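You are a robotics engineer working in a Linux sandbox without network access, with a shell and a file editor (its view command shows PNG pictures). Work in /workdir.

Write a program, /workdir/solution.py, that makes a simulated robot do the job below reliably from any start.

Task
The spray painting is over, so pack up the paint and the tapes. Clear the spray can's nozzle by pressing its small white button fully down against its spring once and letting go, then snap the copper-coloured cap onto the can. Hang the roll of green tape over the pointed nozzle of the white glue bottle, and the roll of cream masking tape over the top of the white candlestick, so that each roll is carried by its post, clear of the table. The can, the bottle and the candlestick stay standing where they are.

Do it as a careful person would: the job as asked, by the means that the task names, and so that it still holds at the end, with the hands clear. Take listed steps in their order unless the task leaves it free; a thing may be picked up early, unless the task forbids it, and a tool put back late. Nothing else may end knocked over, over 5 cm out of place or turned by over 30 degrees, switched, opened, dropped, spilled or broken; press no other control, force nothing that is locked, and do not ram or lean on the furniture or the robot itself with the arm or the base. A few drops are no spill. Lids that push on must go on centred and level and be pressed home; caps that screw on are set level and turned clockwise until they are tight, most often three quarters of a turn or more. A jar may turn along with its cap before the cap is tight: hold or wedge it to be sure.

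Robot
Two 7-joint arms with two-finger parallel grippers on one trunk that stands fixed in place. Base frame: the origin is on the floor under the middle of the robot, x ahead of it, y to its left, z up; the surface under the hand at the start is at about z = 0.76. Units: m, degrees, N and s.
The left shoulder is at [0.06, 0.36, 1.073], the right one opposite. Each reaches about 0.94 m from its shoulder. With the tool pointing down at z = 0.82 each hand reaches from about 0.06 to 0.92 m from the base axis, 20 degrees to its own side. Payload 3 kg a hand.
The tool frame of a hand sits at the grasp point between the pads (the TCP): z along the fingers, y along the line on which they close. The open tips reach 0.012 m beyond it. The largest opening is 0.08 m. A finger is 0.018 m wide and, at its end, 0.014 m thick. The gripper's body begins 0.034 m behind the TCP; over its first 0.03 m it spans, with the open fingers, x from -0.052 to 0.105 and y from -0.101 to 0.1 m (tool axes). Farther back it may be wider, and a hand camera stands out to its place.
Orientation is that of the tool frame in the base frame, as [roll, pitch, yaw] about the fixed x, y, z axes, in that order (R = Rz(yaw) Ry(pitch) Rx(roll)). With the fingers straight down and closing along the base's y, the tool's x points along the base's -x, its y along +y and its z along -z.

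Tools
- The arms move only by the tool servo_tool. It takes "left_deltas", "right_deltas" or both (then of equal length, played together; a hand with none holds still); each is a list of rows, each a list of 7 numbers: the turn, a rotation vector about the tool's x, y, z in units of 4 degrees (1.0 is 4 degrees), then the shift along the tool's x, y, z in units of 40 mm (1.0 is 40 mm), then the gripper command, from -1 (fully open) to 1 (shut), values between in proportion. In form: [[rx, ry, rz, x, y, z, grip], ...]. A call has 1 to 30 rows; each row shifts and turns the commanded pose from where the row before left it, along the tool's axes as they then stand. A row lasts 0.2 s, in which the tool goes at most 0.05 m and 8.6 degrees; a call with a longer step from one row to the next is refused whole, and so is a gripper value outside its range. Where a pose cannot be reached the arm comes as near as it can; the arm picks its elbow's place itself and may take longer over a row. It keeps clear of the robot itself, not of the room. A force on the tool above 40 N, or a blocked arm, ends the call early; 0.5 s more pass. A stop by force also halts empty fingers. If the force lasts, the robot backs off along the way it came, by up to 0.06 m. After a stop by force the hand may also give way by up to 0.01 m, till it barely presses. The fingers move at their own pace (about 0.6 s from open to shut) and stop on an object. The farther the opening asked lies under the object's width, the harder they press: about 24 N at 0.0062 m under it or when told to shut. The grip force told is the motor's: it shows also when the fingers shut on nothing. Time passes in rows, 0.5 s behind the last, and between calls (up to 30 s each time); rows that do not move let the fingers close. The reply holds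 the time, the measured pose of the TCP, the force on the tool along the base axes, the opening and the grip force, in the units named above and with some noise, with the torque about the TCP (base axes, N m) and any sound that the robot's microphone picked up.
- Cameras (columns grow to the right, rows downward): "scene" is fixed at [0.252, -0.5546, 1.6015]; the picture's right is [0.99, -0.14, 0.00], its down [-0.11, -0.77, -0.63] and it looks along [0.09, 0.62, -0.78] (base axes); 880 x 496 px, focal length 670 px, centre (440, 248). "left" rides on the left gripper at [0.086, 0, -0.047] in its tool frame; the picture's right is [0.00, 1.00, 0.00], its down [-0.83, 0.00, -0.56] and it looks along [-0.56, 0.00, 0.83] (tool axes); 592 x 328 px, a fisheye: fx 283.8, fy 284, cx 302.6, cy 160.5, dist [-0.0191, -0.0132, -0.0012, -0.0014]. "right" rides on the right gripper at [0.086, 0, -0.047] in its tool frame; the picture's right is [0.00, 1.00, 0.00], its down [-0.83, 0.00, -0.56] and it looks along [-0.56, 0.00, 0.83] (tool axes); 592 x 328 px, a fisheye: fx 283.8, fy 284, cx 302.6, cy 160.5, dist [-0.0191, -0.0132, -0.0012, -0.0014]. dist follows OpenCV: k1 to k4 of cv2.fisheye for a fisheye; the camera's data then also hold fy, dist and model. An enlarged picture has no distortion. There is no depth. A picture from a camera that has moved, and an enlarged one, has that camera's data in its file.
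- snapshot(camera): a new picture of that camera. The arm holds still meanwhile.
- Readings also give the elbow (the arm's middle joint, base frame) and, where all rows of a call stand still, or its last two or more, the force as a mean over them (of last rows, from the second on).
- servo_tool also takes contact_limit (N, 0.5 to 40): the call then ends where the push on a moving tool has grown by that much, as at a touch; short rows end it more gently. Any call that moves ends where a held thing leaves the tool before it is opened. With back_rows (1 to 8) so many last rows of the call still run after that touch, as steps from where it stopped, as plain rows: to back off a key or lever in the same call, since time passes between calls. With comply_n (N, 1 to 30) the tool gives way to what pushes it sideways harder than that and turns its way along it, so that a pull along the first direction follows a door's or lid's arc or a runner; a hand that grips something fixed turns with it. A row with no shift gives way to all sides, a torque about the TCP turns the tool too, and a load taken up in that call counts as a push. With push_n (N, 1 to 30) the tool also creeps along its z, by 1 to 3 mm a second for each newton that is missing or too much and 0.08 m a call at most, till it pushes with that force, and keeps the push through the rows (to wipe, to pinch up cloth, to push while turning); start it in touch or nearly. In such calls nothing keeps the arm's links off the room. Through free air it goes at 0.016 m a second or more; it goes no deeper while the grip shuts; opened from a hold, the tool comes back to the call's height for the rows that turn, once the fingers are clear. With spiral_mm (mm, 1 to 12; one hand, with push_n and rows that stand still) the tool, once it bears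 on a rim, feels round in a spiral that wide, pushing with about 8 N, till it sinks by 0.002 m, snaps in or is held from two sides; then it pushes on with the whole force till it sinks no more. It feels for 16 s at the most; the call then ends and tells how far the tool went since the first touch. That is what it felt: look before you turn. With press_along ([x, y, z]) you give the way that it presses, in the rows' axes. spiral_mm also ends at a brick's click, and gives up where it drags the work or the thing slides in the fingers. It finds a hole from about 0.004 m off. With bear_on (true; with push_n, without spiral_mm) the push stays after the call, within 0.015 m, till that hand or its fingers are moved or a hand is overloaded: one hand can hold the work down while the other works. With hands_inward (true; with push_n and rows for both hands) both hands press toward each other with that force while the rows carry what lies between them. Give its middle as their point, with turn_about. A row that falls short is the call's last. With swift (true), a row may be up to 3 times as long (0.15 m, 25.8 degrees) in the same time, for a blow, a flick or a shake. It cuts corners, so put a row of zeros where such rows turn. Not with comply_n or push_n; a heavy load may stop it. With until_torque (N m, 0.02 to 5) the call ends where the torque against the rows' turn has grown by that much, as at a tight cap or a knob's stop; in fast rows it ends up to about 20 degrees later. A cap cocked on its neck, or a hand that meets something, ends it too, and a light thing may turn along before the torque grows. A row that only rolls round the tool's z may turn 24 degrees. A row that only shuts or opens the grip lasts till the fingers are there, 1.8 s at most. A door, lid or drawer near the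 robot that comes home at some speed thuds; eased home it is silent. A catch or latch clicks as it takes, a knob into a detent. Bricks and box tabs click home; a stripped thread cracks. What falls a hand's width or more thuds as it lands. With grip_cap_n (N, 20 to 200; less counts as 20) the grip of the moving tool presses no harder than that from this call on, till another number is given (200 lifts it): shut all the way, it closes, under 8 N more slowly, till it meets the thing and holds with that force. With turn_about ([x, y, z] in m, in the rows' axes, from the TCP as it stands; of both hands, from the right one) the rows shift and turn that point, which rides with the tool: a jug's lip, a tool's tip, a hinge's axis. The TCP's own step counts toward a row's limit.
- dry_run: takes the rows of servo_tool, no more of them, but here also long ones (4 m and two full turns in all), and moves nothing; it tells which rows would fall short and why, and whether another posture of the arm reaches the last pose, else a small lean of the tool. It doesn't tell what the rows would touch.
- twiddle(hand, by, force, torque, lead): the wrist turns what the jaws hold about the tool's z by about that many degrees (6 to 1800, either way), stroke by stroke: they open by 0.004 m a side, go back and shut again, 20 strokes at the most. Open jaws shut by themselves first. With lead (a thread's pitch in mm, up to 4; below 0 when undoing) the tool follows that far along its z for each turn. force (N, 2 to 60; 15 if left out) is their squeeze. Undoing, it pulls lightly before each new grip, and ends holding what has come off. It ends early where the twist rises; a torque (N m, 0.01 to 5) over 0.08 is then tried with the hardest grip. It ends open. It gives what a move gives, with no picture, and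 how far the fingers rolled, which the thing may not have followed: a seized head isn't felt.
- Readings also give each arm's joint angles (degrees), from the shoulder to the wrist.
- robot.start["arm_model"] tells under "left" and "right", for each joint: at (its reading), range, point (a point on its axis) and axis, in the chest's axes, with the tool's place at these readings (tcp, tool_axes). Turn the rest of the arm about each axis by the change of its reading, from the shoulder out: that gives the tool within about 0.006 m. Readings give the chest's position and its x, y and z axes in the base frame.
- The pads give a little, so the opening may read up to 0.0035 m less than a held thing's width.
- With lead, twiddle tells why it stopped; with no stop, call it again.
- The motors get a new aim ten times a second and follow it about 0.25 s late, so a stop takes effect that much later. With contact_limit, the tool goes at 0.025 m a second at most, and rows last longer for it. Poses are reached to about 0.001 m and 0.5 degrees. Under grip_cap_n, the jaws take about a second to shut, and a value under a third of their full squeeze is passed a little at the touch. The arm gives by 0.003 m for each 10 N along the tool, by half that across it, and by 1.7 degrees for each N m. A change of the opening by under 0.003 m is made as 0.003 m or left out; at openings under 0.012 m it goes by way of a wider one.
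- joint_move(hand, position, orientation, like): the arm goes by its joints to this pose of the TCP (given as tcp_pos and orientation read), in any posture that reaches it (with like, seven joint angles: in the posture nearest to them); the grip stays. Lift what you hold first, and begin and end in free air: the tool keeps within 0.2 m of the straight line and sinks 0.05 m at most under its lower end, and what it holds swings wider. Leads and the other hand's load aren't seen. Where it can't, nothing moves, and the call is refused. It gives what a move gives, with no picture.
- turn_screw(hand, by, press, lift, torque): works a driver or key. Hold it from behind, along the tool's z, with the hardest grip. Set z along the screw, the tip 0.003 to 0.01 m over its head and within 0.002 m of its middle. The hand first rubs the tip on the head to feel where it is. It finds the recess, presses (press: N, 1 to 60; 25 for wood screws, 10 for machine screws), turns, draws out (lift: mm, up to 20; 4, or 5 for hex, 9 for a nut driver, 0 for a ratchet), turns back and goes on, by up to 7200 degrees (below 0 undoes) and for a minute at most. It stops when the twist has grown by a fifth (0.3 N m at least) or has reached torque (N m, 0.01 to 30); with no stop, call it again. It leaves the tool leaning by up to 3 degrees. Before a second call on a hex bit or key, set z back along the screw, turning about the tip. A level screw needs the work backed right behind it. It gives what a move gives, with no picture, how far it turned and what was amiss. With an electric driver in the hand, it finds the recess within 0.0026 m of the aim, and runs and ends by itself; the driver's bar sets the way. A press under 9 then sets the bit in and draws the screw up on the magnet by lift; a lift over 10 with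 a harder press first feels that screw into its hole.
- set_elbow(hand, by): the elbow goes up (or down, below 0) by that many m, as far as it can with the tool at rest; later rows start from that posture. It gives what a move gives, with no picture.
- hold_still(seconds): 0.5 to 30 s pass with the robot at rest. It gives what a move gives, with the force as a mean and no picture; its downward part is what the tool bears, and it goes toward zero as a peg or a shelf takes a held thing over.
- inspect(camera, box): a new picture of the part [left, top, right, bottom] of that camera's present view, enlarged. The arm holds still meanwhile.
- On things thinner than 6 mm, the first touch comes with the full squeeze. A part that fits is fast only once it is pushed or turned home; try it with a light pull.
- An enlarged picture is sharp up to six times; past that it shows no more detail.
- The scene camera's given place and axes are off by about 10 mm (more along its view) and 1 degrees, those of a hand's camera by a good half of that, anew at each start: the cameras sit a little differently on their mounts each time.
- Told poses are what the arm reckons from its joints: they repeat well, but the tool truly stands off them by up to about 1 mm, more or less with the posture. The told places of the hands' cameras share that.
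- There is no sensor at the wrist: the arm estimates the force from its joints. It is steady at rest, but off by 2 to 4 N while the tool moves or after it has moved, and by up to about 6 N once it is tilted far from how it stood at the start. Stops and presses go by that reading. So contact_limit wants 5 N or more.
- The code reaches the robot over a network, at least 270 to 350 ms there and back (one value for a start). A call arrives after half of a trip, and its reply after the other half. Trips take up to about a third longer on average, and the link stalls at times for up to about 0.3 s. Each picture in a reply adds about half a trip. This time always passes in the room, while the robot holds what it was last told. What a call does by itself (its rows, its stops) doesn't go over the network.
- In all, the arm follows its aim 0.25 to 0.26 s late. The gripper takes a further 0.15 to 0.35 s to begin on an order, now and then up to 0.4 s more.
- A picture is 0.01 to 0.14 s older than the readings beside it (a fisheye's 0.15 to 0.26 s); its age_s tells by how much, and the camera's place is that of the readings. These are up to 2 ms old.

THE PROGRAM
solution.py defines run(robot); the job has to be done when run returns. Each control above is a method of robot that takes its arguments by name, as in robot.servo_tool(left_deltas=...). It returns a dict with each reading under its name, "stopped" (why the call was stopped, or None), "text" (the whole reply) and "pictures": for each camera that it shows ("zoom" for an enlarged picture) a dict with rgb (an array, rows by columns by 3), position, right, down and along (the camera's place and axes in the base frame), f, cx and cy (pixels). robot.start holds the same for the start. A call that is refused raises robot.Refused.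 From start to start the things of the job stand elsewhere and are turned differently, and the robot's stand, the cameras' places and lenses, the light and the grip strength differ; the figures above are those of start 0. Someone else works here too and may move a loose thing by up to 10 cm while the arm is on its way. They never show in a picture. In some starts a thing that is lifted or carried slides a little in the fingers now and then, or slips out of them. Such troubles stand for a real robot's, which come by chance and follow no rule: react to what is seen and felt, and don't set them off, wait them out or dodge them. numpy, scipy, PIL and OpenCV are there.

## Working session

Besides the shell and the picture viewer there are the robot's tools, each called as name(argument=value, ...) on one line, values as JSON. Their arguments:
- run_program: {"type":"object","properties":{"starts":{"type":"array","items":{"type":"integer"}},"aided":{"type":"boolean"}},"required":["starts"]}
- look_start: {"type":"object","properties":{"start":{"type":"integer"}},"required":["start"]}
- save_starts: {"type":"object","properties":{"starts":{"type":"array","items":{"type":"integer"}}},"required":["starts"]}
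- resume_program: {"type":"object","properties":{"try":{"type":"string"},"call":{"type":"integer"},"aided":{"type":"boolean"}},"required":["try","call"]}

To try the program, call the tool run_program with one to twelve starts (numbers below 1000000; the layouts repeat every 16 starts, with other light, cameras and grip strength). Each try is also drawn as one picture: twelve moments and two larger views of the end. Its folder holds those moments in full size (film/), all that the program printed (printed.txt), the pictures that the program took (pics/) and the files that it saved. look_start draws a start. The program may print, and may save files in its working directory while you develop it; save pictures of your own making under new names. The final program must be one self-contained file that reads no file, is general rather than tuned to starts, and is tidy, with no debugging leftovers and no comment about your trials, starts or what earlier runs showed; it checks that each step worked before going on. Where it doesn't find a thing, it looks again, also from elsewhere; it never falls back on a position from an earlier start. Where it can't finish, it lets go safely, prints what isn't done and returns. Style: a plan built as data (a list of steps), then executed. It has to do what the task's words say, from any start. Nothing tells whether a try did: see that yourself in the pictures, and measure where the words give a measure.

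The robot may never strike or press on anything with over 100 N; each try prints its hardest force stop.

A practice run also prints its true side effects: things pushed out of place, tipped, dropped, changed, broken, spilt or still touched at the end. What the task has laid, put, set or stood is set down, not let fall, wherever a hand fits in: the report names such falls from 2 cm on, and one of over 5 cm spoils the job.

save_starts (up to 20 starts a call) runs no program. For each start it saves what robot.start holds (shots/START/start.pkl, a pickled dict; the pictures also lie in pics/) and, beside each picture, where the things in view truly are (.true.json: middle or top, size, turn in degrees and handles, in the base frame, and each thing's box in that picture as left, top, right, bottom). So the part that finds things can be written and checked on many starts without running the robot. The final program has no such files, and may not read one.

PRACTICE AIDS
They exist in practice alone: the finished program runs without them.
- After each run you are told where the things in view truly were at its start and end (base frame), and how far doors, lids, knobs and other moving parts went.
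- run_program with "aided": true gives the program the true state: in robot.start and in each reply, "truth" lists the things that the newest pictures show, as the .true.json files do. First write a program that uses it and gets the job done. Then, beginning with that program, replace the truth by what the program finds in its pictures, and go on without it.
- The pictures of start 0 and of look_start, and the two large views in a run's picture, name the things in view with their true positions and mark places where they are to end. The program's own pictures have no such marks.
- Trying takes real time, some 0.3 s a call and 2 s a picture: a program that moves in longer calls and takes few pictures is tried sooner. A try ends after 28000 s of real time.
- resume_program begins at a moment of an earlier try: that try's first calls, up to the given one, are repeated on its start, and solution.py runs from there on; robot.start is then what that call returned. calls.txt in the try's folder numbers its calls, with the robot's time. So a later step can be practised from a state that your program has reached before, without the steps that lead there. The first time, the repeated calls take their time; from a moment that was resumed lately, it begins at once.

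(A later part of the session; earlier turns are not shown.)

```bash
cd /workdir; sed -n 800,1180p dev/main.py
```

```text
        x, y, _ = np.moveaxis(grid - np.mean([pose.p for _, pose in self.posts()], axis=0), -1, 0)
        costs = np.where((x < 0) & (abs(y) < 0.32), 3 * (1 - colour_match(BARE_PATCH, self.views, grid)), np.inf)
        return sorted(zip(costs.ravel(), grid.reshape(-1, 3)), key=lambda spot: spot[0])[:24]

    def seat(self, step, above=0.0):
        return self.where[step.post].p * FLAT + UP * (TABLE + step.seat + above)

    def perches(self, step):
        """Poses that the thing may have on its post, from its seat to the post's top."""
        rise = 2 * step.post.half + step.thing.half - step.seat
        return [upright(self.seat(step, above)) for above in np.arange(0, rise + 0.004, 0.006)]

    def can_lie(self, step, pose):
        """Whether the step's thing can have that pose: not inside the table, nor inside a post."""
        if self.post_at(pose.p) is None:
            return pose.p[2] - step.thing.depth(pose.lean) > TABLE - 0.008
        return pose.p[2] > TABLE + min(step.seat - 0.012, 0.06)

    def find_loose(self, step):
        """Find the step's thing wherever and however it lies, on the table or on its post."""
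        thing = step.thing
        choices = [thing.fallen(spot) for spot in likely_spots(thing, self.views) if self.post_at(spot) is None]
        perches = self.perches(step)
        if colour_match(thing, self.views, np.array([[pose.p for pose in perches]])).max() > MIN_COLOUR:
            choices.append(perches)
        fits = [fit(thing, self.views, guesses, 0.02, 5, self.posts(), 0.0008) for guesses in choices]
        fits.sort(key=lambda found: 0.2 * sum(np.linalg.norm(found[1].p - p) < 0.03 for p in self.doubts) - found[0])
        for match, pose in fits:
            if match > 0.7 * MIN_EDGES and self.can_lie(step, pose) and self.examine(step, [pose] + thing.fallen(pose.p)):
                return
        raise OutOfRange(f"the {thing.name} is not in sight")

    def examine(self, step, guesses):
        """Measure the step's thing in enlarged views from three sides. Tells whether it is there."""
        arm, spot, posts = self.arm, guesses[0].p, self.posts()
        rim = spot + step.thing.rim_points(8)[:8]

        def openness(aim):
            camera = tool(aim) @ arm.mount
            hidden = [post.hides(pose.local(rim), pose.local(camera.p)) for post, pose in posts]
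            return np.mean(in_field(camera.local(rim)) & ~np.any(hidden, axis=0))

        def merit(aims):
            sights = [(tool(aim) @ arm.mount).p - spot for aim in aims]
            spread = np.std([sight / np.linalg.norm(sight) for sight in sights], axis=0).sum()
            return spread + sum(map(openness, aims))

        views = []
        arm.rise()
        for aim in self.nearest_first(max(itertools.combinations(map(arm.mirrored, LOOKOUTS), 3), key=merit)):
            arm.move(aim, strict=False)
            views.append(arm.look(spot, 0.06))
        match, pose = fit(step.thing, views, guesses, 0.012, 5, posts, 0.0007)
        found = match > MIN_EDGES and self.can_lie(step, pose)
        if found:
            self.where[step.thing] = right_way_up(step.thing, pose, views)
        return found

    def glance(self, thing, freedom=2, reach=0.012):
        """Measure a thing anew from where the hand is. Tells whether it is still about where it was."""
        arm, pose = self.arm, self.where[thing]
        screens = [(arm.load, arm.pose @ arm.grip)] if arm.load else []
        view = arm.look(pose.p + UP * max(thing.half - 0.02, 0))
        match, pose = fit(thing, [view], [pose], reach, freedom, screens)
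        if match > MIN_EDGES:
            self.where[thing] = pose
        return match > MIN_EDGES

    def measure_grip(self):
        """Measure how the load sits in the fingers."""
        arm = self.arm
        held = arm.pose @ arm.grip
        pitches = [Rotation.from_rotvec(arm.pose.R[:, 1] * angle, degrees=True).as_matrix() for angle in range(-21, 22, 7)]
        guesses = [Pose(held.p - UP * sag, pitch @ held.R) for sag in (-0.004, 0, 0.004, 0.008) for pitch in pitches]
        match, pose = fit(arm.load, [arm.look(held.p)], guesses, 0.01, 5)
        if match < MIN_EDGES:
            raise Setback(f"the {arm.load.name} does not sit in the fingers as it should")
        arm.grip = arm.pose.inverse() @ pose

    # ---- choosing routes

    def best_route(self, options, apart_from, room=0.03):
        """The best of the options (cost, route) that the arm can follow clear of all things but those named."""
        cylinders = [cylinder for thing, pose in self.where.items() if thing not in apart_from
                     for cylinder in thing.cylinders(pose)]
        best_cost, best = np.inf, None
        for cost, route in sorted(options, key=lambda option: option[0]):
            if cost >= best_cost:
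                break
            cost += self.route_cost(route, cylinders, room, best_cost - cost)
            if cost < best_cost:
                best_cost, best = cost, route
        if best is None:
            raise OutOfRange(f"the {self.arm.name} arm has no clear way")
        return best

    def route_cost(self, route, cylinders, room, limit):
        """0 for a route far from joint limits, things and the unknown surroundings; infinite if it is blocked."""
        arm, cost = self.arm, 0
        if any(gap(hand_balls(tool(aim)), cylinders) < max(0.002, room * (1 - limit)) for aim in route[:0:-1]):
            return np.inf
        joints = np.radians(arm.reading("joint angles"))
        middle = np.mean([pose.p for _, pose in self.posts()], axis=0) - (0.08, 0, 0)
        rim = arm.grip.carry(arm.load.rim_points(12)) if arm.load else np.zeros((0, 3))
        for leg, (start, end) in enumerate(zip([arm.aim] + route, route)):
            for aim in aims_between(start, end, 0.04, 15):
                joints = arm.chain.follow(tool(aim), joints)
                if joints is None:
                    return np.inf
                if leg == 0 and arm.load:       # a load goes up the way that the hand came down
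                    continue
                balls = np.vstack([arm.chain.balls(joints), np.c_[tool(aim).carry(rim), np.zeros(len(rim))]])
                margin, clearance = arm.chain.margin(joints), gap(balls, cylinders)
                if margin < 2 or clearance < 0.002 or any(aim_distance(aim, bump) < 0.04 for bump in arm.bumps):
                    return np.inf
                low = balls[balls[:, 2] - balls[:, 3] < TABLE + 0.16]
                stray = np.linalg.norm((low[:, :2] - middle[:2]) / (0.3, 0.55), axis=1).max(initial=0)
                cost = max(cost, 1 - margin / 15, 1 - clearance / room, 2 * (stray - 1))
                if cost > limit:
                    return np.inf
        return cost

    def yaw_cost(self, step, yaw):
        return 0.002 * abs(self.arm.side * yaw - step.yaw)

    # ---- handling things

    def grasp_options(self, step):
        """Grasps of the step's thing; those cost more after which it has to be put down and taken anew."""
        thing, pose = step.thing, self.where[step.thing]
        yaws = YAWS
        if 8 < pose.lean < 172:
            square = np.degrees(np.arctan2(pose.axis[1], pose.axis[0])) + np.arange(-360, 361, 180)
            yaws = np.r_[yaws, square[(square > YAWS.min()) & (square < YAWS.max())]]
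        tilts = {*step.tilts, *TILT_RANGE, *range(-20, 50, 10)}
        slack = max(thing.opening / 2 - thing.radius - 0.004, 0)
        for yaw, tilt, aside, way in itertools.product(yaws, tilts, {0, slack, -slack}, thing.ways(pose)):
            aim = grasp_aim(pose.p, yaw, tilt, aside)
            grip = tool(aim).inverse() @ way
            if not is_square(grip):
                cost = 4 + abs(tilt - 15) / 100
            elif suits(step, level_tilt(grip)):
                cost = 2 * abs(grip.axis[1]) + abs(level_tilt(grip) - step.tilts[0]) / 100
            else:
                cost = 1.5 + 2 * abs(grip.axis[1]) + abs(tilt - 15) / 100 + 0.6 * abs(resting_tilt(level_tilt(grip))[0])
            yield cost + 25 * abs(aside) + self.yaw_cost(step, yaw), [at_height(aim, TRAVEL), aim]

    def pick(self, step):
        arm, thing = self.arm, step.thing
        arm.park()
        over, aim = self.best_route(self.grasp_options(step), [thing])
        arm.set_opening(thing.opening)
        arm.move(over, at_height(aim, aim[2] + 0.065))
        expected = self.where[thing]
        if not self.glance(thing):
            self.doubts.append(expected.p)
            raise Setback(f"the {thing.name} is no longer where it was seen")
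        pose = self.where[thing]
        aim = aim + np.r_[pose.p - expected.p, 0, 0]
        arm.move(at_height(aim, aim[2] + 0.04))
        if arm.lower(aim) and arm.aim[2] > aim[2] + 0.003:
            raise Setback(f"the fingers met something above the {thing.name}")
        if not self.glance(thing, 3, 0.006):
            raise Setback(f"the {thing.name} is not between the fingers")
        arm.close_on(thing, pose)

    def release(self):
        """Open the fingers. Returns the pose in which the load is left."""
        arm, thing = self.arm, self.arm.load
        self.where[thing] = arm.pose @ arm.grip
        arm.set_opening(thing.opening)
        return self.where[thing]

    def withdraw(self):
        self.arm.move(drawn_back(self.arm.aim), strict=False)
        self.arm.rise()

    def set_on_table(self, aim):
        """Go over the aim, at which the load touches the table, and set it down there."""
        self.arm.move(at_height(aim, aim[2] + 0.02))
        self.arm.lower(at_height(aim, aim[2] - 0.005))
        return self.release()

    def put_down(self):
        """Set the load on a bare spot of the table, and turn it there by quarter turns until it stands upright."""
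        arm, thing, here = self.arm, self.arm.load, self.arm.aim
        quarters, tilt = resting_tilt(level_tilt(arm.grip)) if arm.squarely else (0, arm.taken_at[4])
        swing = TILT_RANGE[::np.sign(quarters)] if quarters else ()

        def resting(spot, yaw, tilt):
            lean = (tool((0, 0, 0, yaw, tilt)) @ arm.grip).lean
            return arm.holding_at(spot * FLAT + UP * (TABLE + thing.depth(lean)), yaw, tilt)

        options = []
        for (cost, spot), yaw, height in itertools.product(self.bare_spots(), YAWS, (TABLE + 0.08, TRAVEL)):
            aim = resting(spot, yaw, tilt)
            low = [aim] + [grasp_aim(spot + UP * thing.half, yaw, swung) for swung in swing]
            route = [at_height(here, max(height, here[2])), at_height(aim, height), *low, drawn_back(low[-1])]
            options.append((cost + 0.5 * aim_distance(aim, here) + height - TABLE, route))
        lifted, over, aim, *_ = self.best_route(options, [thing], room=0.05)
        arm.move(lifted, over)
        pose = self.set_on_table(aim)
        for _ in range(abs(quarters)):
            arm.move(grasp_aim(pose.p, aim[3], swing[0]))
            arm.close_on(thing, pose)
            arm.move(at_height(arm.aim, arm.aim[2] + 0.02))
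            pose = self.set_on_table(resting(pose.p, aim[3], swing[1]))
        self.withdraw()

    def put_back(self):
        """Set the load down where and as it was taken."""
        arm, aim = self.arm, self.arm.taken_at
        if np.linalg.norm(arm.aim[:2] - aim[:2]) > 0.01:
            arm.rise()
            arm.move(at_height(aim, TRAVEL))
        self.set_on_table(aim)
        self.withdraw()

    def peek_aim(self, step, yaw, tilt):
        """The aim over the post from which the camera sees its top through the load's hole or past its rim."""
        arm, post = self.arm, self.where[step.post]
        top = post.p + UP * step.post.half
        aim = arm.holding_at(top + UP * (HOVER + step.thing.half), yaw, tilt)
        camera = tool(aim) @ arm.mount
        window = tool(aim).carry(arm.grip.p) - camera.R[:, 1] * step.peek
        sight = window - camera.p
        seen = camera.p + sight * (top[2] - 0.012 - camera.p[2]) / sight[2]
        return aim + np.r_[(top - seen) * FLAT, 0, 0]

    def carry_to_post(self, step):
        """Carry the load, no higher than needed, to where the camera sees both it and the post."""
        arm = self.arm
        tilt = np.clip(level_tilt(arm.grip), min(step.tilts), max(step.tilts))
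        here, options = arm.aim, []
        for yaw in YAWS:
            peek, seated = self.peek_aim(step, yaw, tilt), arm.holding_at(self.seat(step), yaw, tilt)
            for height in (peek[2], TRAVEL):
                options.append((self.yaw_cost(step, yaw) + height - peek[2],
                                [at_height(here, height), at_height(peek, height), peek,
                                 at_height(seated, peek[2]), seated, drawn_back(seated)]))
        arm.move(*self.best_route(options, [step.thing, step.post])[:3])

    def lower_onto_post(self, step):
        """Bring the load down over the post. Tells whether it came down to its seat."""
        arm = self.arm
        yaw, tilt = arm.aim[3], np.clip(level_tilt(arm.grip), min(step.tilts), max(step.tilts))
        seated = arm.holding_at(self.seat(step), yaw, tilt)
        start = arm.aim[2]
        arm.move(at_height(seated, start))
        arm.move(at_height(seated, start - HOVER + 0.006))
        touched = arm.lower(at_height(seated, seated[2] + 0.012)) or arm.lower(at_height(seated, seated[2] - 0.004))
        if touched and arm.aim[2] > seated[2] + step.play:
            arm.move(at_height(arm.aim, start))
            return False
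        return True

    def deliver(self, step):
        """Put the load onto its post, or down on the table if it is not held in a way that allows that."""
        arm = self.arm
        arm.heard = ""
        for _ in range(4):
            if not (arm.squarely and suits(step, level_tilt(arm.grip))):
                break
            self.carry_to_post(step)
            self.measure_grip()
            if not self.glance(step.post, 3):
                self.survey()
            elif suits(step, level_tilt(arm.grip)) and self.lower_onto_post(step):
                if step.force and arm.press(step.force, 0.01) and "snap" in arm.heard:
                    self.pressed.add(step.thing)
                self.release()
                self.withdraw()
                return
        raise Setback(f"the {step.thing.name} has to be taken anew")

    def press_top(self, step, thing, force):
        """Press on the top of a thing with the closed fingertips, and let go."""
        arm = self.arm

        def touching(yaw, above):
            return np.r_[self.where[thing].p + UP * (thing.half + FINGERTIP + above), yaw, 0]

        routes = [(self.yaw_cost(step, yaw), [at_height(touching(yaw, 0), TRAVEL), touching(yaw, 0)]) for yaw in YAWS]
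        over, _ = self.best_route(routes, [thing, step.post])
        arm.set_opening(0)
        arm.move(over)
        if not self.glance(thing, 3):
            raise Setback(f"the {thing.name} is no longer where it was seen")
        arm.move(touching(over[3], 0.03))
        if arm.lower(touching(over[3], 0.004)):
            raise Setback(f"the fingers met something above the {thing.name}")
        arm.heard = ""
        bottomed = arm.press(force, 0.013)
        if bottomed or "click" in arm.heard:
            self.pressed.add(thing)
        arm.rise()
        arm.set_opening(OPEN)
        if thing not in self.pressed:
            raise Setback(f"the fingers missed the top of the {thing.name}")

    def on_post(self, step):
        """Whether the thing, as last measured, is in place on its post."""
        pose = self.where[step.thing]
        offset = pose.p - self.seat(step)
        if step.thing.mouth:
            return np.hypot(*offset[:2]) < 0.012 and abs(offset[2]) < 0.006 and pose.lean < 10
        over_post = pose.p[2] < TABLE + 2 * step.post.half - 0.005
        return np.hypot(*offset[:2]) < 0.014 and offset[2] > -0.012 and over_post and pose.lean < 40

    # ---- the actions of the plan

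    def press_button(self, step):
        self.find_post(step.post)
        if step.post not in self.pressed:
            self.press_top(step, step.post, step.force)

    def put_on(self, step):
        self.find_post(step.post)
        self.find_loose(step)
        if not self.on_post(step):
            self.pick(step)
            self.deliver(step)
            if not (self.examine(step, self.perches(step)) and self.on_post(step)):
                raise Setback(f"the {step.thing.name} is not on the {step.post.name}")
        if step.force and step.thing not in self.pressed:
            self.press_top(step, step.thing, step.force + 6)
        self.finished.add(step.thing)

    # ---- carrying out a step

    def attempt(self, what, action, *arguments):
        """Run an action. Returns the trouble that ended it, or None."""
        try:
            action(*arguments)
        except (Setback, self.robot.Refused) as trouble:
            print(f"{what}: {trouble}")
            return trouble

    def let_go(self):
        """Leave the hand empty, open and clear of everything."""
        for action in (self.put_down, self.put_back):
            if self.arm.load:
                self.attempt("setting down", action)
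        self.attempt("opening the hand", self.arm.set_opening, OPEN)
        self.attempt("raising the hand", self.arm.rise)

    def perform(self, step):
        """Try the step until it is done. Tells whether it is."""
        on_the_left = step.post is not CAN and step.post in self.where and self.where[step.post].p[1] > 0
        arm = self.left if on_the_left else self.right
        for _ in range(ATTEMPTS):
            trouble = self.attempt(step.text, self.use, arm) or self.attempt(step.text, step.action, self, step)
            if not trouble:
                return True
            self.let_go()
            self.views = []
            if isinstance(trouble, OutOfRange):
                arm = self.left if arm is self.right else self.right
        return False


PLAN = [
    Step("press the spray can's button", Job.press_button, CAN, force=29),
    Step("snap the cap onto the can", Job.put_on, CAN, CAP, seat=0.175, play=0.005, tilts=(0, -8, 20), peek=0.045, force=24),
    Step("hang the green tape on the glue bottle", Job.put_on, BOTTLE, GREEN_ROLL, seat=0.130, play=0.009, tilts=(45, 35, 55), yaw=75, peek=0.056),
    Step("hang the masking tape on the candlestick", Job.put_on, CANDLESTICK, CREAM_ROLL, seat=0.0375, play=0.009, tilts=(55, 52), yaw=75),
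]


def run(robot):
    job = Job(robot)
    undone = list(itertools.dropwhile(job.perform, PLAN))
    job.attempt("clearing the hands", job.arm.park)
    for step in undone:
        print(f"Not done: {step.text}")
    if not undone:
        print("All done.")
```

```bash
cd /workdir; cat dev/hooks.py dev/faults.py dev/cover2.py; ls runs; ls runs/011* | head -40
```

```text
# ======== development harness (not part of the final program) ========
import pickle as _pk, contextlib as _cl, traceback as _tb, time as _time
_LOG=[]; _T={}; _S={'t':0}
_NAMES={'spray can':'copper spray can','glue bottle':'glue bottle','candlestick':'white candlestick','copper cap':'spray can cap','green tape':'insulating tape','masking tape':'masking tape'}
np.set_printoptions(precision=1,suppress=True,linewidth=200)
def _caller(n=2):
    import sys
    f=sys._getframe(n); names=[]
    while f and len(names)<2:
        c=f.f_code.co_name
        if not c.startswith(('_','<')) and c not in('look','play'): names.append(c)
        f=f.f_back
    return '/'.join(names[::-1])
class _Spy:
    def __init__(s,r): s._r=r
    def __getattr__(s,k): return getattr(s._r,k)
    def inspect(s,**k):
        r=s._r.inspect(**k); _T.clear()
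        for t in r.get('truth',[]): _T[t['name']]=t
        _LOG.append(dict(tag='%d '%len(_LOG)+_caller(),hand=k['camera'],pic=r['pictures']['zoom'],truth=r.get('truth',[]),box=k['box'],fits=[]))
        return r
    def joint_move(s,**k):
        q0=s._q.get(k['hand']); r=s._r.joint_move(**k); print('   %.1f joint_move'%r['t'],k['hand'],np.round(q0 or 0),'->',np.round(r[k['hand']+'_joint angles']),r['stopped'] or ''); return r
    _q={}
    def servo_tool(s,**k):
        r=s._r.servo_tool(**k); h='left' if 'left_deltas' in k else 'right'; _S['t']=r['t']; _S['n']=_S.get('n',0)+1
        s._q[h]=r[h+'_joint angles']
        heard=[l for l in r['text'].splitlines() if l.startswith('heard')]
        c=_caller()
        if r['stopped'] or heard or 'press' in c.split('/')[-1] or 'lower' in c or 'set_opening' in c:
            print('   %.1f %s %s'%(r['t'],h[0],c),r[h+'_tcp_pos'],'F',r[h+'_contact_force'],'w',r[h+'_grip_width'],r[h+'_gripper_force'],(r['stopped'] or '')[:75],*heard)
        return r
_fit=fit
def fit(thing,views,guesses,reach,freedom,screens=(),blur=0.0004):
    t0=_time.process_time(); m,p=_fit(thing,views,guesses,reach,freedom,screens,blur)
    t=_T.get(_NAMES[thing.name]); s=''
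    if t: s='err %s tilt %s'%((p.p-np.array([*t['centre'][:2],np.mean(t['foot_top_z'])]))*1000,t.get('tilt'))
    print('  %.0f #%d %s %s: %.2f at %s lean %.0f %s (%.1fs)'%(_S['t'],len(_LOG)-1,_caller(),thing.name,m,p.p*1000,p.lean,s,_time.process_time()-t0))
    for v in views:
        for e in _LOG:
            if e['pic']['rgb'] is v.rgb: e['fits'].append((thing.name,p.p,p.R,m)); e['camera']=(v.camera.p,v.camera.R)
    return m,p
_cal=calibrate
def calibrate(views):
    e=_cal(views); print('  calibrate',e[:3]*1000,np.round(np.degrees(e[3:]),2).tolist()); return e
_hol=hollowness
def hollowness(*a):
    h=_hol(*a); print('   hollow %.2f axis %s'%(h,a[1].axis)); return h
_br=Job.best_route
def _best_route(self,*a,**k):
    t0=_time.process_time(); a=(list(a[0]),)+a[1:]; r=_br(self,*a,**k)
    cyl=[c for t,p in self.where.items() if t not in a[1] for c in t.cylinders(p)]
    print('  route',_caller(),self.arm.name,'yaw %.0f tilt %.0f z %.3f'%(r[-1][3],r[-1][4],r[0][2]),'cost %.2f+%.2f'%([c for c,x in a[0] if x is r][0],self.route_cost(r,cyl,k.get('room',.03),9)),'at',np.round(r[-1][:2]*1000),'q',np.round(self.arm.reading('joint angles')),'(%.1fs)'%(_time.process_time()-t0)); return r
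Job.best_route=_best_route
_run=run
def run(robot):
    import sys; out=sys.stdout
    class Tee:
        def write(s,x):
            f.write(x)
            if x.strip() and not x.startswith(' ') and s.new: out.write(x+'\n')
            s.new=x.endswith('\n')
        def flush(s): pass
        new=True
    try:
        with open('dbg.txt','w') as f, _cl.redirect_stdout(Tee()):
            try: _run(_Spy(robot))
            except Exception: print(_tb.format_exc())
    finally: _pk.dump(_LOG,open('log.pkl','wb'))

# ---- harness only: let the load go once per thing somewhere on the carry
_DROPPED=set(); _mv=Arm.move
def _move(self,*route,**k):
    if self.load and self.load.name in FAULTS and self.load not in _DROPPED and _caller().endswith('carry_to_post'):
        _DROPPED.add(self.load)
        rng=np.random.default_rng(int(abs(self.robot.start['right_tcp_pos'][0])*1e4+len(_DROPPED)+self.lens['f']*10))
        aims=[a for s,e in zip((self.aim,)+route,route) for a in aims_between(s,e,0.03,7)]
        n=int(rng.integers(min(4,len(aims)-1),len(aims)))
        self.play([tool(a) for a in aims[:n]]); print('INJECT drop',self.load.name,'at',np.round(self.aim[:3]*1000))
        self.opening=OPEN; self.play([tool(a) for a in aims[n:n+2]])
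    return _mv(self,*route,**k)
Arm.move=_move
_perf=Job.perform
def _perform(self,step):
    if not _perf(self,step): print('FAILED',step.text)
    return True
Job.perform=_perform
import sys; sys.path.insert(0,'dev')
from plan import *
from multiprocessing import Pool
class Got(Exception): pass
def probe(J,fn):
    orig=J.best_route
    def spy(opts,apart,room=0.03):
        opts=list(opts); r=orig(opts,apart,room)
        cyl=[c for t,p in J.where.items() if t not in apart for c in t.cylinders(p)]
        raise Got(r,round([c for c,x in opts if x is r][0],1),round(J.route_cost(r,cyl,room,9),1))
    J.best_route=spy
    try: fn()
    except Got as g: return g.args
    except M.Setback: return None
    finally: J.best_route=orig
def bare(J,thing,W):
    g=M.table_grid(0.04,M.TABLE).reshape(-1,3); mid=np.mean([p.p for _,p in J.posts()],axis=0)
    d=np.min([np.linalg.norm((g-p.p)[:,:2],axis=1) for p in J.where.values()],axis=0)
    ok=(g[:,0]<mid[0])&(abs(g[:,1]-mid[1])<0.32)&(g[:,0]>W[M.CAP].p[0]-0.02)&(d>0.075)
    return sorted([(0.6+2*max(0.12-dd,0),p) for p,dd in zip(g[ok],d[ok])],key=lambda s:s[0])[:24]
def case(k):
    rng=np.random.default_rng(k); n=k%16; out=[]; W=layout(n); si=int(sys.argv[1]); step=M.PLAN[si]; th=step.thing
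    while True:
        base=W[th].p if rng.random()<0.8 or k<16 else W[step.post].p
        p=base+np.r_[rng.normal(0,0.06,2),0]*(k>=16)
        if k<16 or p[0]>W[M.CAP].p[0]-0.07 and p[0]>0.22 and M.gap(np.array([[p[0],p[1],0.76,th.radius+0.003]]),[c for t,q in W.items() if t is not th for c in t.cylinders(q)])>0: break
    lean=rng.choice([0,90,180] if th.mouth else [0,0,0,0,90])*(k>=16); pose=M.Pose(p*M.FLAT+M.UP*(M.TABLE+th.depth(lean)),M.turn('ZY',(rng.uniform(0,360),lean)))
    t0=time.time()
    for h in ('right','left')[::-1 if si==3 else 1]:
        J=job(n,h,M.PARK); J.where[th]=pose; a=J.arm; a.parked=True
        for s in M.PLAN[1:si]: J.where[s.thing]=M.upright(J.seat(s))
        g=probe(J,lambda:J.pick(step))
        if g is None: out.append((h,None)); continue
        r=g[0]; go(J,r)
        grip=min((a.pose.inverse()@w for w in th.ways(pose)),key=lambda g:abs(M.level_tilt(g)-11.5))
        a.load,a.grip,a.taken_at,a.squarely=th,M.Pose(grip.p*(1,0,1),grip.R),a.aim,M.is_square(grip)
        J.bare_spots=lambda:bare(J,th,W)
        direct=a.squarely and M.suits(step,M.level_tilt(a.grip))
        g2=probe(J,lambda:J.carry_to_post(step)) if direct else None
        kind='post'
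        if g2 is None: kind='DOWN' if direct else 'down'; g2=probe(J,J.put_down)
        out.append((h,round(r[-1][3]),round(r[-1][4]),float(g[1]),float(g[2]),kind,None if g2 is None else (round(g2[0][2][3]),float(g2[1]),float(g2[2]))))
        if g2: break
    return k,n,np.round(p[:2]*1000),lean,out,round(time.time()-t0)
if __name__=='__main__':
    R=Pool(2).map(case,range(int(sys.argv[2])),1)
    for r in R:
        if r[0]<16 and len(sys.argv)>3 or len(r[4])>1 or r[4][0][5]=='DOWN' or r[4][0][6][2]>0.8: print(*r)
    print('fail',sum(r[4][-1][-1] is None for r in R),'of',len(R),'t',np.mean([r[5] for r in R]),max(r[5] for r in R))
002_start0
003_start0
004_start0
005_start0
006_start0
006_start1
007_start10
007_start11
007_start12
007_start13
007_start2
007_start3
007_start4
007_start5
007_start6
007_start7
007_start8
007_start9
008_start10
008_start12
008_start14
008_start4
009_start16
009_start18
010_start17
010_start19
010_start20
010_start21
010_start22
010_start23
011_start20
011_start22
011_start24
011_start25
011_start26
011_start27
012_start0
runs/011_start20:
calls.txt
dbg.txt
film
film.png
log.pkl
pics
printed.txt
solution.py

runs/011_start22:
calls.txt
dbg.txt
film
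film.png
log.pkl
pics
printed.txt
solution.py

runs/011_start24:
calls.txt
dbg.txt
film
film.png
log.pkl
pics
printed.txt
solution.py

runs/011_start25:
calls.txt
dbg.txt
film
film.png
log.pkl
pics
printed.txt
solution.py
```

```bash
cd /workdir; ls -la runs/012_start0; cat runs/012_start0/printed.txt | head -30; head -5 runs/012_start0/calls.txt; cmp runs/012_start0/solution.py solution.py && echo same; export OMP_NUM_THREADS=1; time python3 dev/cover2.py 2 64 v
```

```text
total 7652
drwxr-xr-x  4 agent agent    4096 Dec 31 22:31 .
drwxr-xr-x 39 agent agent    4096 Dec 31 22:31 ..
-rw-r--r--  1 agent agent     326 Jan  1  1970 calls.txt
drwxr-xr-x  2 agent agent    4096 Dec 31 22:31 film
-rw-r--r--  1 agent agent 1437904 Jan  1  1970 film.png
-rw-r--r--  1 agent agent 6311558 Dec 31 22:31 hand.pkl
drwxr-xr-x  2 agent agent    4096 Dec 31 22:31 pics
-rw-r--r--  1 agent agent      67 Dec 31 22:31 printed.txt
-rw-r--r--  1 agent agent   56037 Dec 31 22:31 solution.py
[  0.5006       0.1911       1.2003     -90.30501294 -45.00213808]
1 1.9 s servo_tool
2 3.0 s joint_move
3 5.9 s servo_tool
4 7.7 s joint_move
5 12.2 s servo_tool
0 0 [ 238. -181.] 0 [('right', 0, 45, 0.2, 0.0, 'post', (-75, 0.0, 0.0))] 0
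1 1 [381. -85.] 0 [('right', -90, 45, 0.0, 0.0, 'post', (-75, 0.0, 0.0))] 0
2 2 [ 346. -277.] 0 [('right', -60, 45, 0.0, 0.0, 'post', (-75, 0.0, 0.0))] 0
3 3 [311. -94.] 0 [('right', -60, 45, 0.0, 0.0, 'post', (-75, 0.0, 0.0))] 0
4 4 [ 496. -208.] 0 [('right', -75, 45, 0.0, 0.0, 'post', (-75, 0.0, 0.0))] 0
5 5 [ 375. -230.] 0 [('right', -45, 35, 0.2, 0.1, 'post', (-75, 0.0, 0.0))] 0
6 6 [ 336. -105.] 0 [('right', -75, 45, 0.0, 0.2, 'post', (-75, 0.0, 0.0))] 0
7 7 [ 280. -215.] 0 [('right', -45, 55, 0.2, 0.1, 'post', (-75, 0.0, 0.0))] 1
8 8 [ 358. -139.] 0 [('right', -60, 45, 0.0, 0.0, 'post', (-75, 0.0, 0.0))] 0
9 9 [346. -75.] 0 [('right', -75, 45, 0.0, 0.0, 'post', (-75, 0.0, 0.0))] 0
10 10 [ 329. -238.] 0 [('right', -45, 45, 0.1, 0.0, 'post', (-75, 0.0, 0.0))] 0
11 11 [ 339. -115.] 0 [('right', -45, 35, 0.2, 0.0, 'post', (-75, 0.0, 0.0))] 0
12 12 [ 366. -210.] 0 [('right', -75, 55, 0.1, 0.0, 'post', (-75, 0.0, 0.0))] 0
13 13 [ 319. -251.] 0 [('right', -45, 45, 0.1, 0.0, 'post', (-75, 0.0, 0.0))] 0
14 14 [ 344. -295.] 0 [('right', -75, 56, 0.1, 0.1, 'post', (-75, 0.0, 0.0))] 0
15 15 [ 388. -192.] 0 [('right', -75, 45, 0.1, 0.1, 'post', (-75, 0.0, 0.0))] 0
fail 0 of 64 t 0.21875 1cmp: EOF on ‘solution.py’ after byte 55456, line 1161

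real	0m12.199s
user	0m22.383s
sys	0m0.230s
```

```bash
cd /workdir; export OMP_NUM_THREADS=1; time python3 dev/cover2.py 3 64 v
```

```text
0 0 [355. 218.] 0 [('left', 60, 55, 0.0, 0.0, 'post', (75, 0.0, 0.0))] 0
1 1 [304. 147.] 0 [('left', 45, 55, 0.1, 0.0, 'post', (75, 0.0, 0.0))] 0
2 2 [412. 102.] 0 [('left', 120, 52, 0.1, 0.1, 'post', (75, 0.0, 0.0))] 1
3 3 [377. 292.] 0 [('left', 75, 55, 0.0, 0.0, 'post', (75, 0.0, 0.0))] 0
4 4 [489. 231.] 0 [('left', 75, 55, 0.0, 0.0, 'post', (75, 0.0, 0.0))] 0
5 5 [330. 150.] 0 [('left', 75, 55, 0.0, 0.4, 'post', (75, 0.0, 0.0))] 1
6 6 [347. 255.] 0 [('left', 60, 55, 0.0, 0.0, 'post', (75, 0.0, 0.0))] 0
7 7 [282.  85.] 0 [('left', 45, 55, 0.1, 0.0, 'post', (75, 0.0, 0.0))] 0
8 8 [395. 306.] 0 [('left', 75, 55, 0.0, 0.0, 'post', (75, 0.0, 0.0))] 0
9 9 [307. 289.] 0 [('left', 45, 55, 0.1, 0.0, 'post', (75, 0.0, 0.0))] 0
10 10 [442. 130.] 0 [('left', 90, 55, 0.0, 0.0, 'post', (75, 0.0, 0.0))] 0
11 11 [323. 260.] 0 [('left', 60, 55, 0.0, 0.0, 'post', (75, 0.0, 0.0))] 0
12 12 [453. 171.] 0 [('left', 75, 55, 0.0, 0.0, 'post', (75, 0.0, 0.0))] 0
13 13 [336. 217.] 0 [('left', 60, 55, 0.0, 0.0, 'post', (75, 0.0, 0.0))] 0
14 14 [307. 162.] 0 [('left', 45, 55, 0.1, 0.0, 'post', (75, 0.0, 0.0))] 0
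15 15 [376. 268.] 0 [('left', 75, 55, 0.0, 0.0, 'post', (75, 0.0, 0.0))] 0
fail 0 of 64 t 0.296875 4
real	0m15.071s
user	0m27.762s
sys	0m0.123s
```

```bash
cd /workdir; cat dev/main.py dev/hooks.py > solution.py; grep -n "setting down\|INJECT\|route\|no longer" runs/011_start22/dbg.txt | head -40
```

```text
15:  route put_on/pick right yaw -0 tilt 0 z 1.020 cost 0.03+0.00 at [349.  41.] q [ 25. -20. -10. 122.   3.  98.  15.] (0.0s)
21:  route deliver/carry_to_post right yaw -0 tilt -0 z 0.985 cost 0.00+0.00 at [456. -51.] q [ 43.  25.   9. 137. -12.  19.  63.] (0.0s)
22:INJECT drop copper cap at [458. -35. 984.]
24:snap the cap onto the can: the copper cap is no longer in the fingers
38:  route put_on/pick right yaw 77 tilt 20 z 1.020 cost 1.70+0.25 at [684.  18.] q [40. 11. 12. 96. 12. 74. 83.] (0.1s)
45:  route attempt/put_down right yaw -60 tilt 56 z 1.020 cost 1.06+0.15 at [ 487. -327.] q [ 30.  66.  10.  54. -23.  77. -33.] (3.0s)
47:setting down: the copper cap is no longer in the fingers
61:  route put_on/pick right yaw 83 tilt 0 z 1.020 cost 1.82+0.32 at [ 366. -173.] q [44. 10.  7. 97. 13. 74. 82.] (0.1s)
68:  route attempt/put_down right yaw -30 tilt -33 z 0.840 cost 0.78+0.28 at [ 470. -263.] q [ 44.  12.  -9. 161.  14.   8. -61.] (1.3s)
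87:  route put_on/pick right yaw -0 tilt 0 z 1.020 cost 0.01+0.00 at [ 498. -277.] q [ 35.  27.  -4.  66.  10. 113.  17.] (0.0s)
93:  route deliver/carry_to_post right yaw -0 tilt -1 z 0.984 cost 0.00+0.00 at [456. -50.] q [ 23.  20. -10. 146.  13.  14.   1.] (0.0s)
```

run_program(starts=[27,25,21], aided=true)

```text
start 27: the program ran to its end; ended at 738 s after 354 calls; force stops 0; side effects: none; picture: runs/013_start27/film.png
truly, at the start (base frame, m): spray button middle [0.38, -0.001, 0.934], slid to -0.0 (shut 0.0, open 0.003); copper spray can middle [0.38, -0.001, 0.842], turned -122.0 degrees; insulating tape middle [0.339, -0.115, 0.769], turned -143.0 degrees; glue bottle middle [0.523, -0.17, 0.847], turned 10.0 degrees; masking tape middle [0.323, 0.26, 0.772], turned 159.0 degrees; white candlestick middle [0.494, 0.122, 0.813], turned -75.0 degrees; gem middle [0.632, 0.243, 0.767], turned -83.0 degrees; gem middle [0.633, 0.29, 0.767], turned -126.0 degrees; gem middle [0.629, 0.337, 0.767], turned -168.0 degrees; gem tray middle [0.655, 0.29, 0.766], turned -90.0 degrees; gem middle [0.676, 0.244, 0.767], turned -85.0 degrees; glue stick middle [0.616, 0.185, 0.764], turned -85.0 degrees; gem middle [0.681, 0.289, 0.767], turned -125.0 degrees; gem middle [0.676, 0.336, 0.767], turned -167.0 degrees; glue stick middle [0.621, 0.152, 0.764], turned -95.0 degrees; glue stick middle [0.62, 0.13, 0.764], turned -93.0 degrees
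truly, at the end (base frame, m): spray button middle [0.379, 0.0, 0.934], slid to -0.0 (shut 0.0, open 0.003); copper spray can middle [0.379, 0.0, 0.842], turned -122.0 degrees; insulating tape middle [0.523, -0.17, 0.89], turned -173.0 degrees; glue bottle middle [0.523, -0.17, 0.847], turned 10.0 degrees; masking tape middle [0.494, 0.122, 0.798], turned 175.0 degrees; white candlestick middle [0.494, 0.122, 0.813], turned -75.0 degrees; cake stand middle [0.564, 0.671, 0.875], turned -90.0 degrees; sponge middle [0.57, -0.41, 0.776]; bead trim middle [0.496, 0.554, 0.772]; gem middle [0.629, 0.337, 0.767], turned -168.0 degrees
truly, parts that move: spray button slides from 0 (shut) to 3 (open) mm: -0 at the start, -0 to 3 on the way, -0 at the end
snap the cap onto the can: the copper cap is no longer in the fingers
snap the cap onto the can: the copper cap has to be taken anew
snap the cap onto the can: the copper cap is no longer in the fingers
snap the cap onto the can: the copper cap has to be taken anew
snap the cap onto the can: the copper cap is no longer in the fingers
All done.

start 25: the program ran to its end; ended at 441 s after 216 calls; force stops 0; side effects: none; picture: runs/013_start25/film.png
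truly, at the start (base frame, m): spray button middle [0.439, 0.017, 0.934], slid to -0.0 (shut 0.0, open 0.003); copper spray can middle [0.439, 0.017, 0.842], turned 113.0 degrees; insulating tape middle [0.346, -0.075, 0.769], turned -100.0 degrees; glue bottle middle [0.565, -0.12, 0.847], turned -89.0 degrees; masking tape middle [0.307, 0.289, 0.772], turned 77.0 degrees; white candlestick middle [0.536, 0.162, 0.813], turned -89.0 degrees
truly, at the end (base frame, m): spray button middle [0.438, 0.018, 0.934], slid to -0.0 (shut 0.0, open 0.003); copper spray can middle [0.438, 0.018, 0.842], turned 113.0 degrees; insulating tape middle [0.565, -0.119, 0.89], turned 59.0 degrees; glue bottle middle [0.565, -0.12, 0.847], turned -89.0 degrees; masking tape middle [0.535, 0.162, 0.798], turned 107.0 degrees; white candlestick middle [0.536, 0.162, 0.813], turned -89.0 degrees; cake stand middle [0.614, 0.721, 0.875], turned -90.0 degrees; sponge middle [0.62, -0.36, 0.776]; bead trim middle [0.546, 0.603, 0.772]
truly, parts that move: spray button slides from 0 (shut) to 3 (open) mm: -0 at the start, -0 to 3 on the way, -0 at the end
hang the green tape on the glue bottle: the green tape is no longer in the fingers
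hang the green tape on the glue bottle: the green tape is no longer where it was seen
All done.

start 21: the program ran to its end; ended at 359 s after 184 calls; force stops 0; side effects: none; picture: runs/013_start21/film.png
truly, at the start (base frame, m): spray button middle [0.432, -0.087, 0.934], slid to -0.0 (shut 0.0, open 0.003); copper spray can middle [0.432, -0.087, 0.842], turned 94.0 degrees; insulating tape middle [0.375, -0.23, 0.769], turned 156.0 degrees; glue bottle middle [0.549, -0.303, 0.847], turned -73.0 degrees; masking tape middle [0.33, 0.15, 0.772], turned -90.0 degrees; white candlestick middle [0.47, 0.1, 0.813], turned -90.0 degrees; sponge middle [0.57, -0.41, 0.776]; glaze pot middle [0.73, -0.35, 0.778], turned -90.0 degrees; lid middle [0.86, -0.22, 0.839], turned -90.0 degrees; teaspoon middle [0.72, -0.21, 0.767], turned -10.0 degrees; bead jar middle [0.86, -0.22, 0.801], turned -90.0 degrees
truly, at the end (base frame, m): spray button middle [0.427, -0.088, 0.934], slid to -0.0 (shut 0.0, open 0.003); copper spray can middle [0.427, -0.088, 0.842], turned 95.0 degrees; insulating tape middle [0.549, -0.303, 0.89], turned 139.0 degrees; glue bottle middle [0.549, -0.303, 0.847], turned -73.0 degrees; masking tape middle [0.47, 0.099, 0.798], turned -90.0 degrees; white candlestick middle [0.47, 0.1, 0.813], turned -90.0 degrees; cake stand middle [0.564, 0.671, 0.875], turned -90.0 degrees; sponge middle [0.57, -0.41, 0.776]; bead trim middle [0.496, 0.553, 0.772]; spray can cap middle [0.427, -0.088, 0.935], turned -78.0 degrees; gem middle [0.629, 0.336, 0.767], turned -168.0 degrees
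truly, parts that move: spray button slides from 0 (shut) to 3 (open) mm: -0 at the start, -0 to 3 on the way, -0 at the end
hang the green tape on the glue bottle: the green tape is no longer in the fingers
All done.
```

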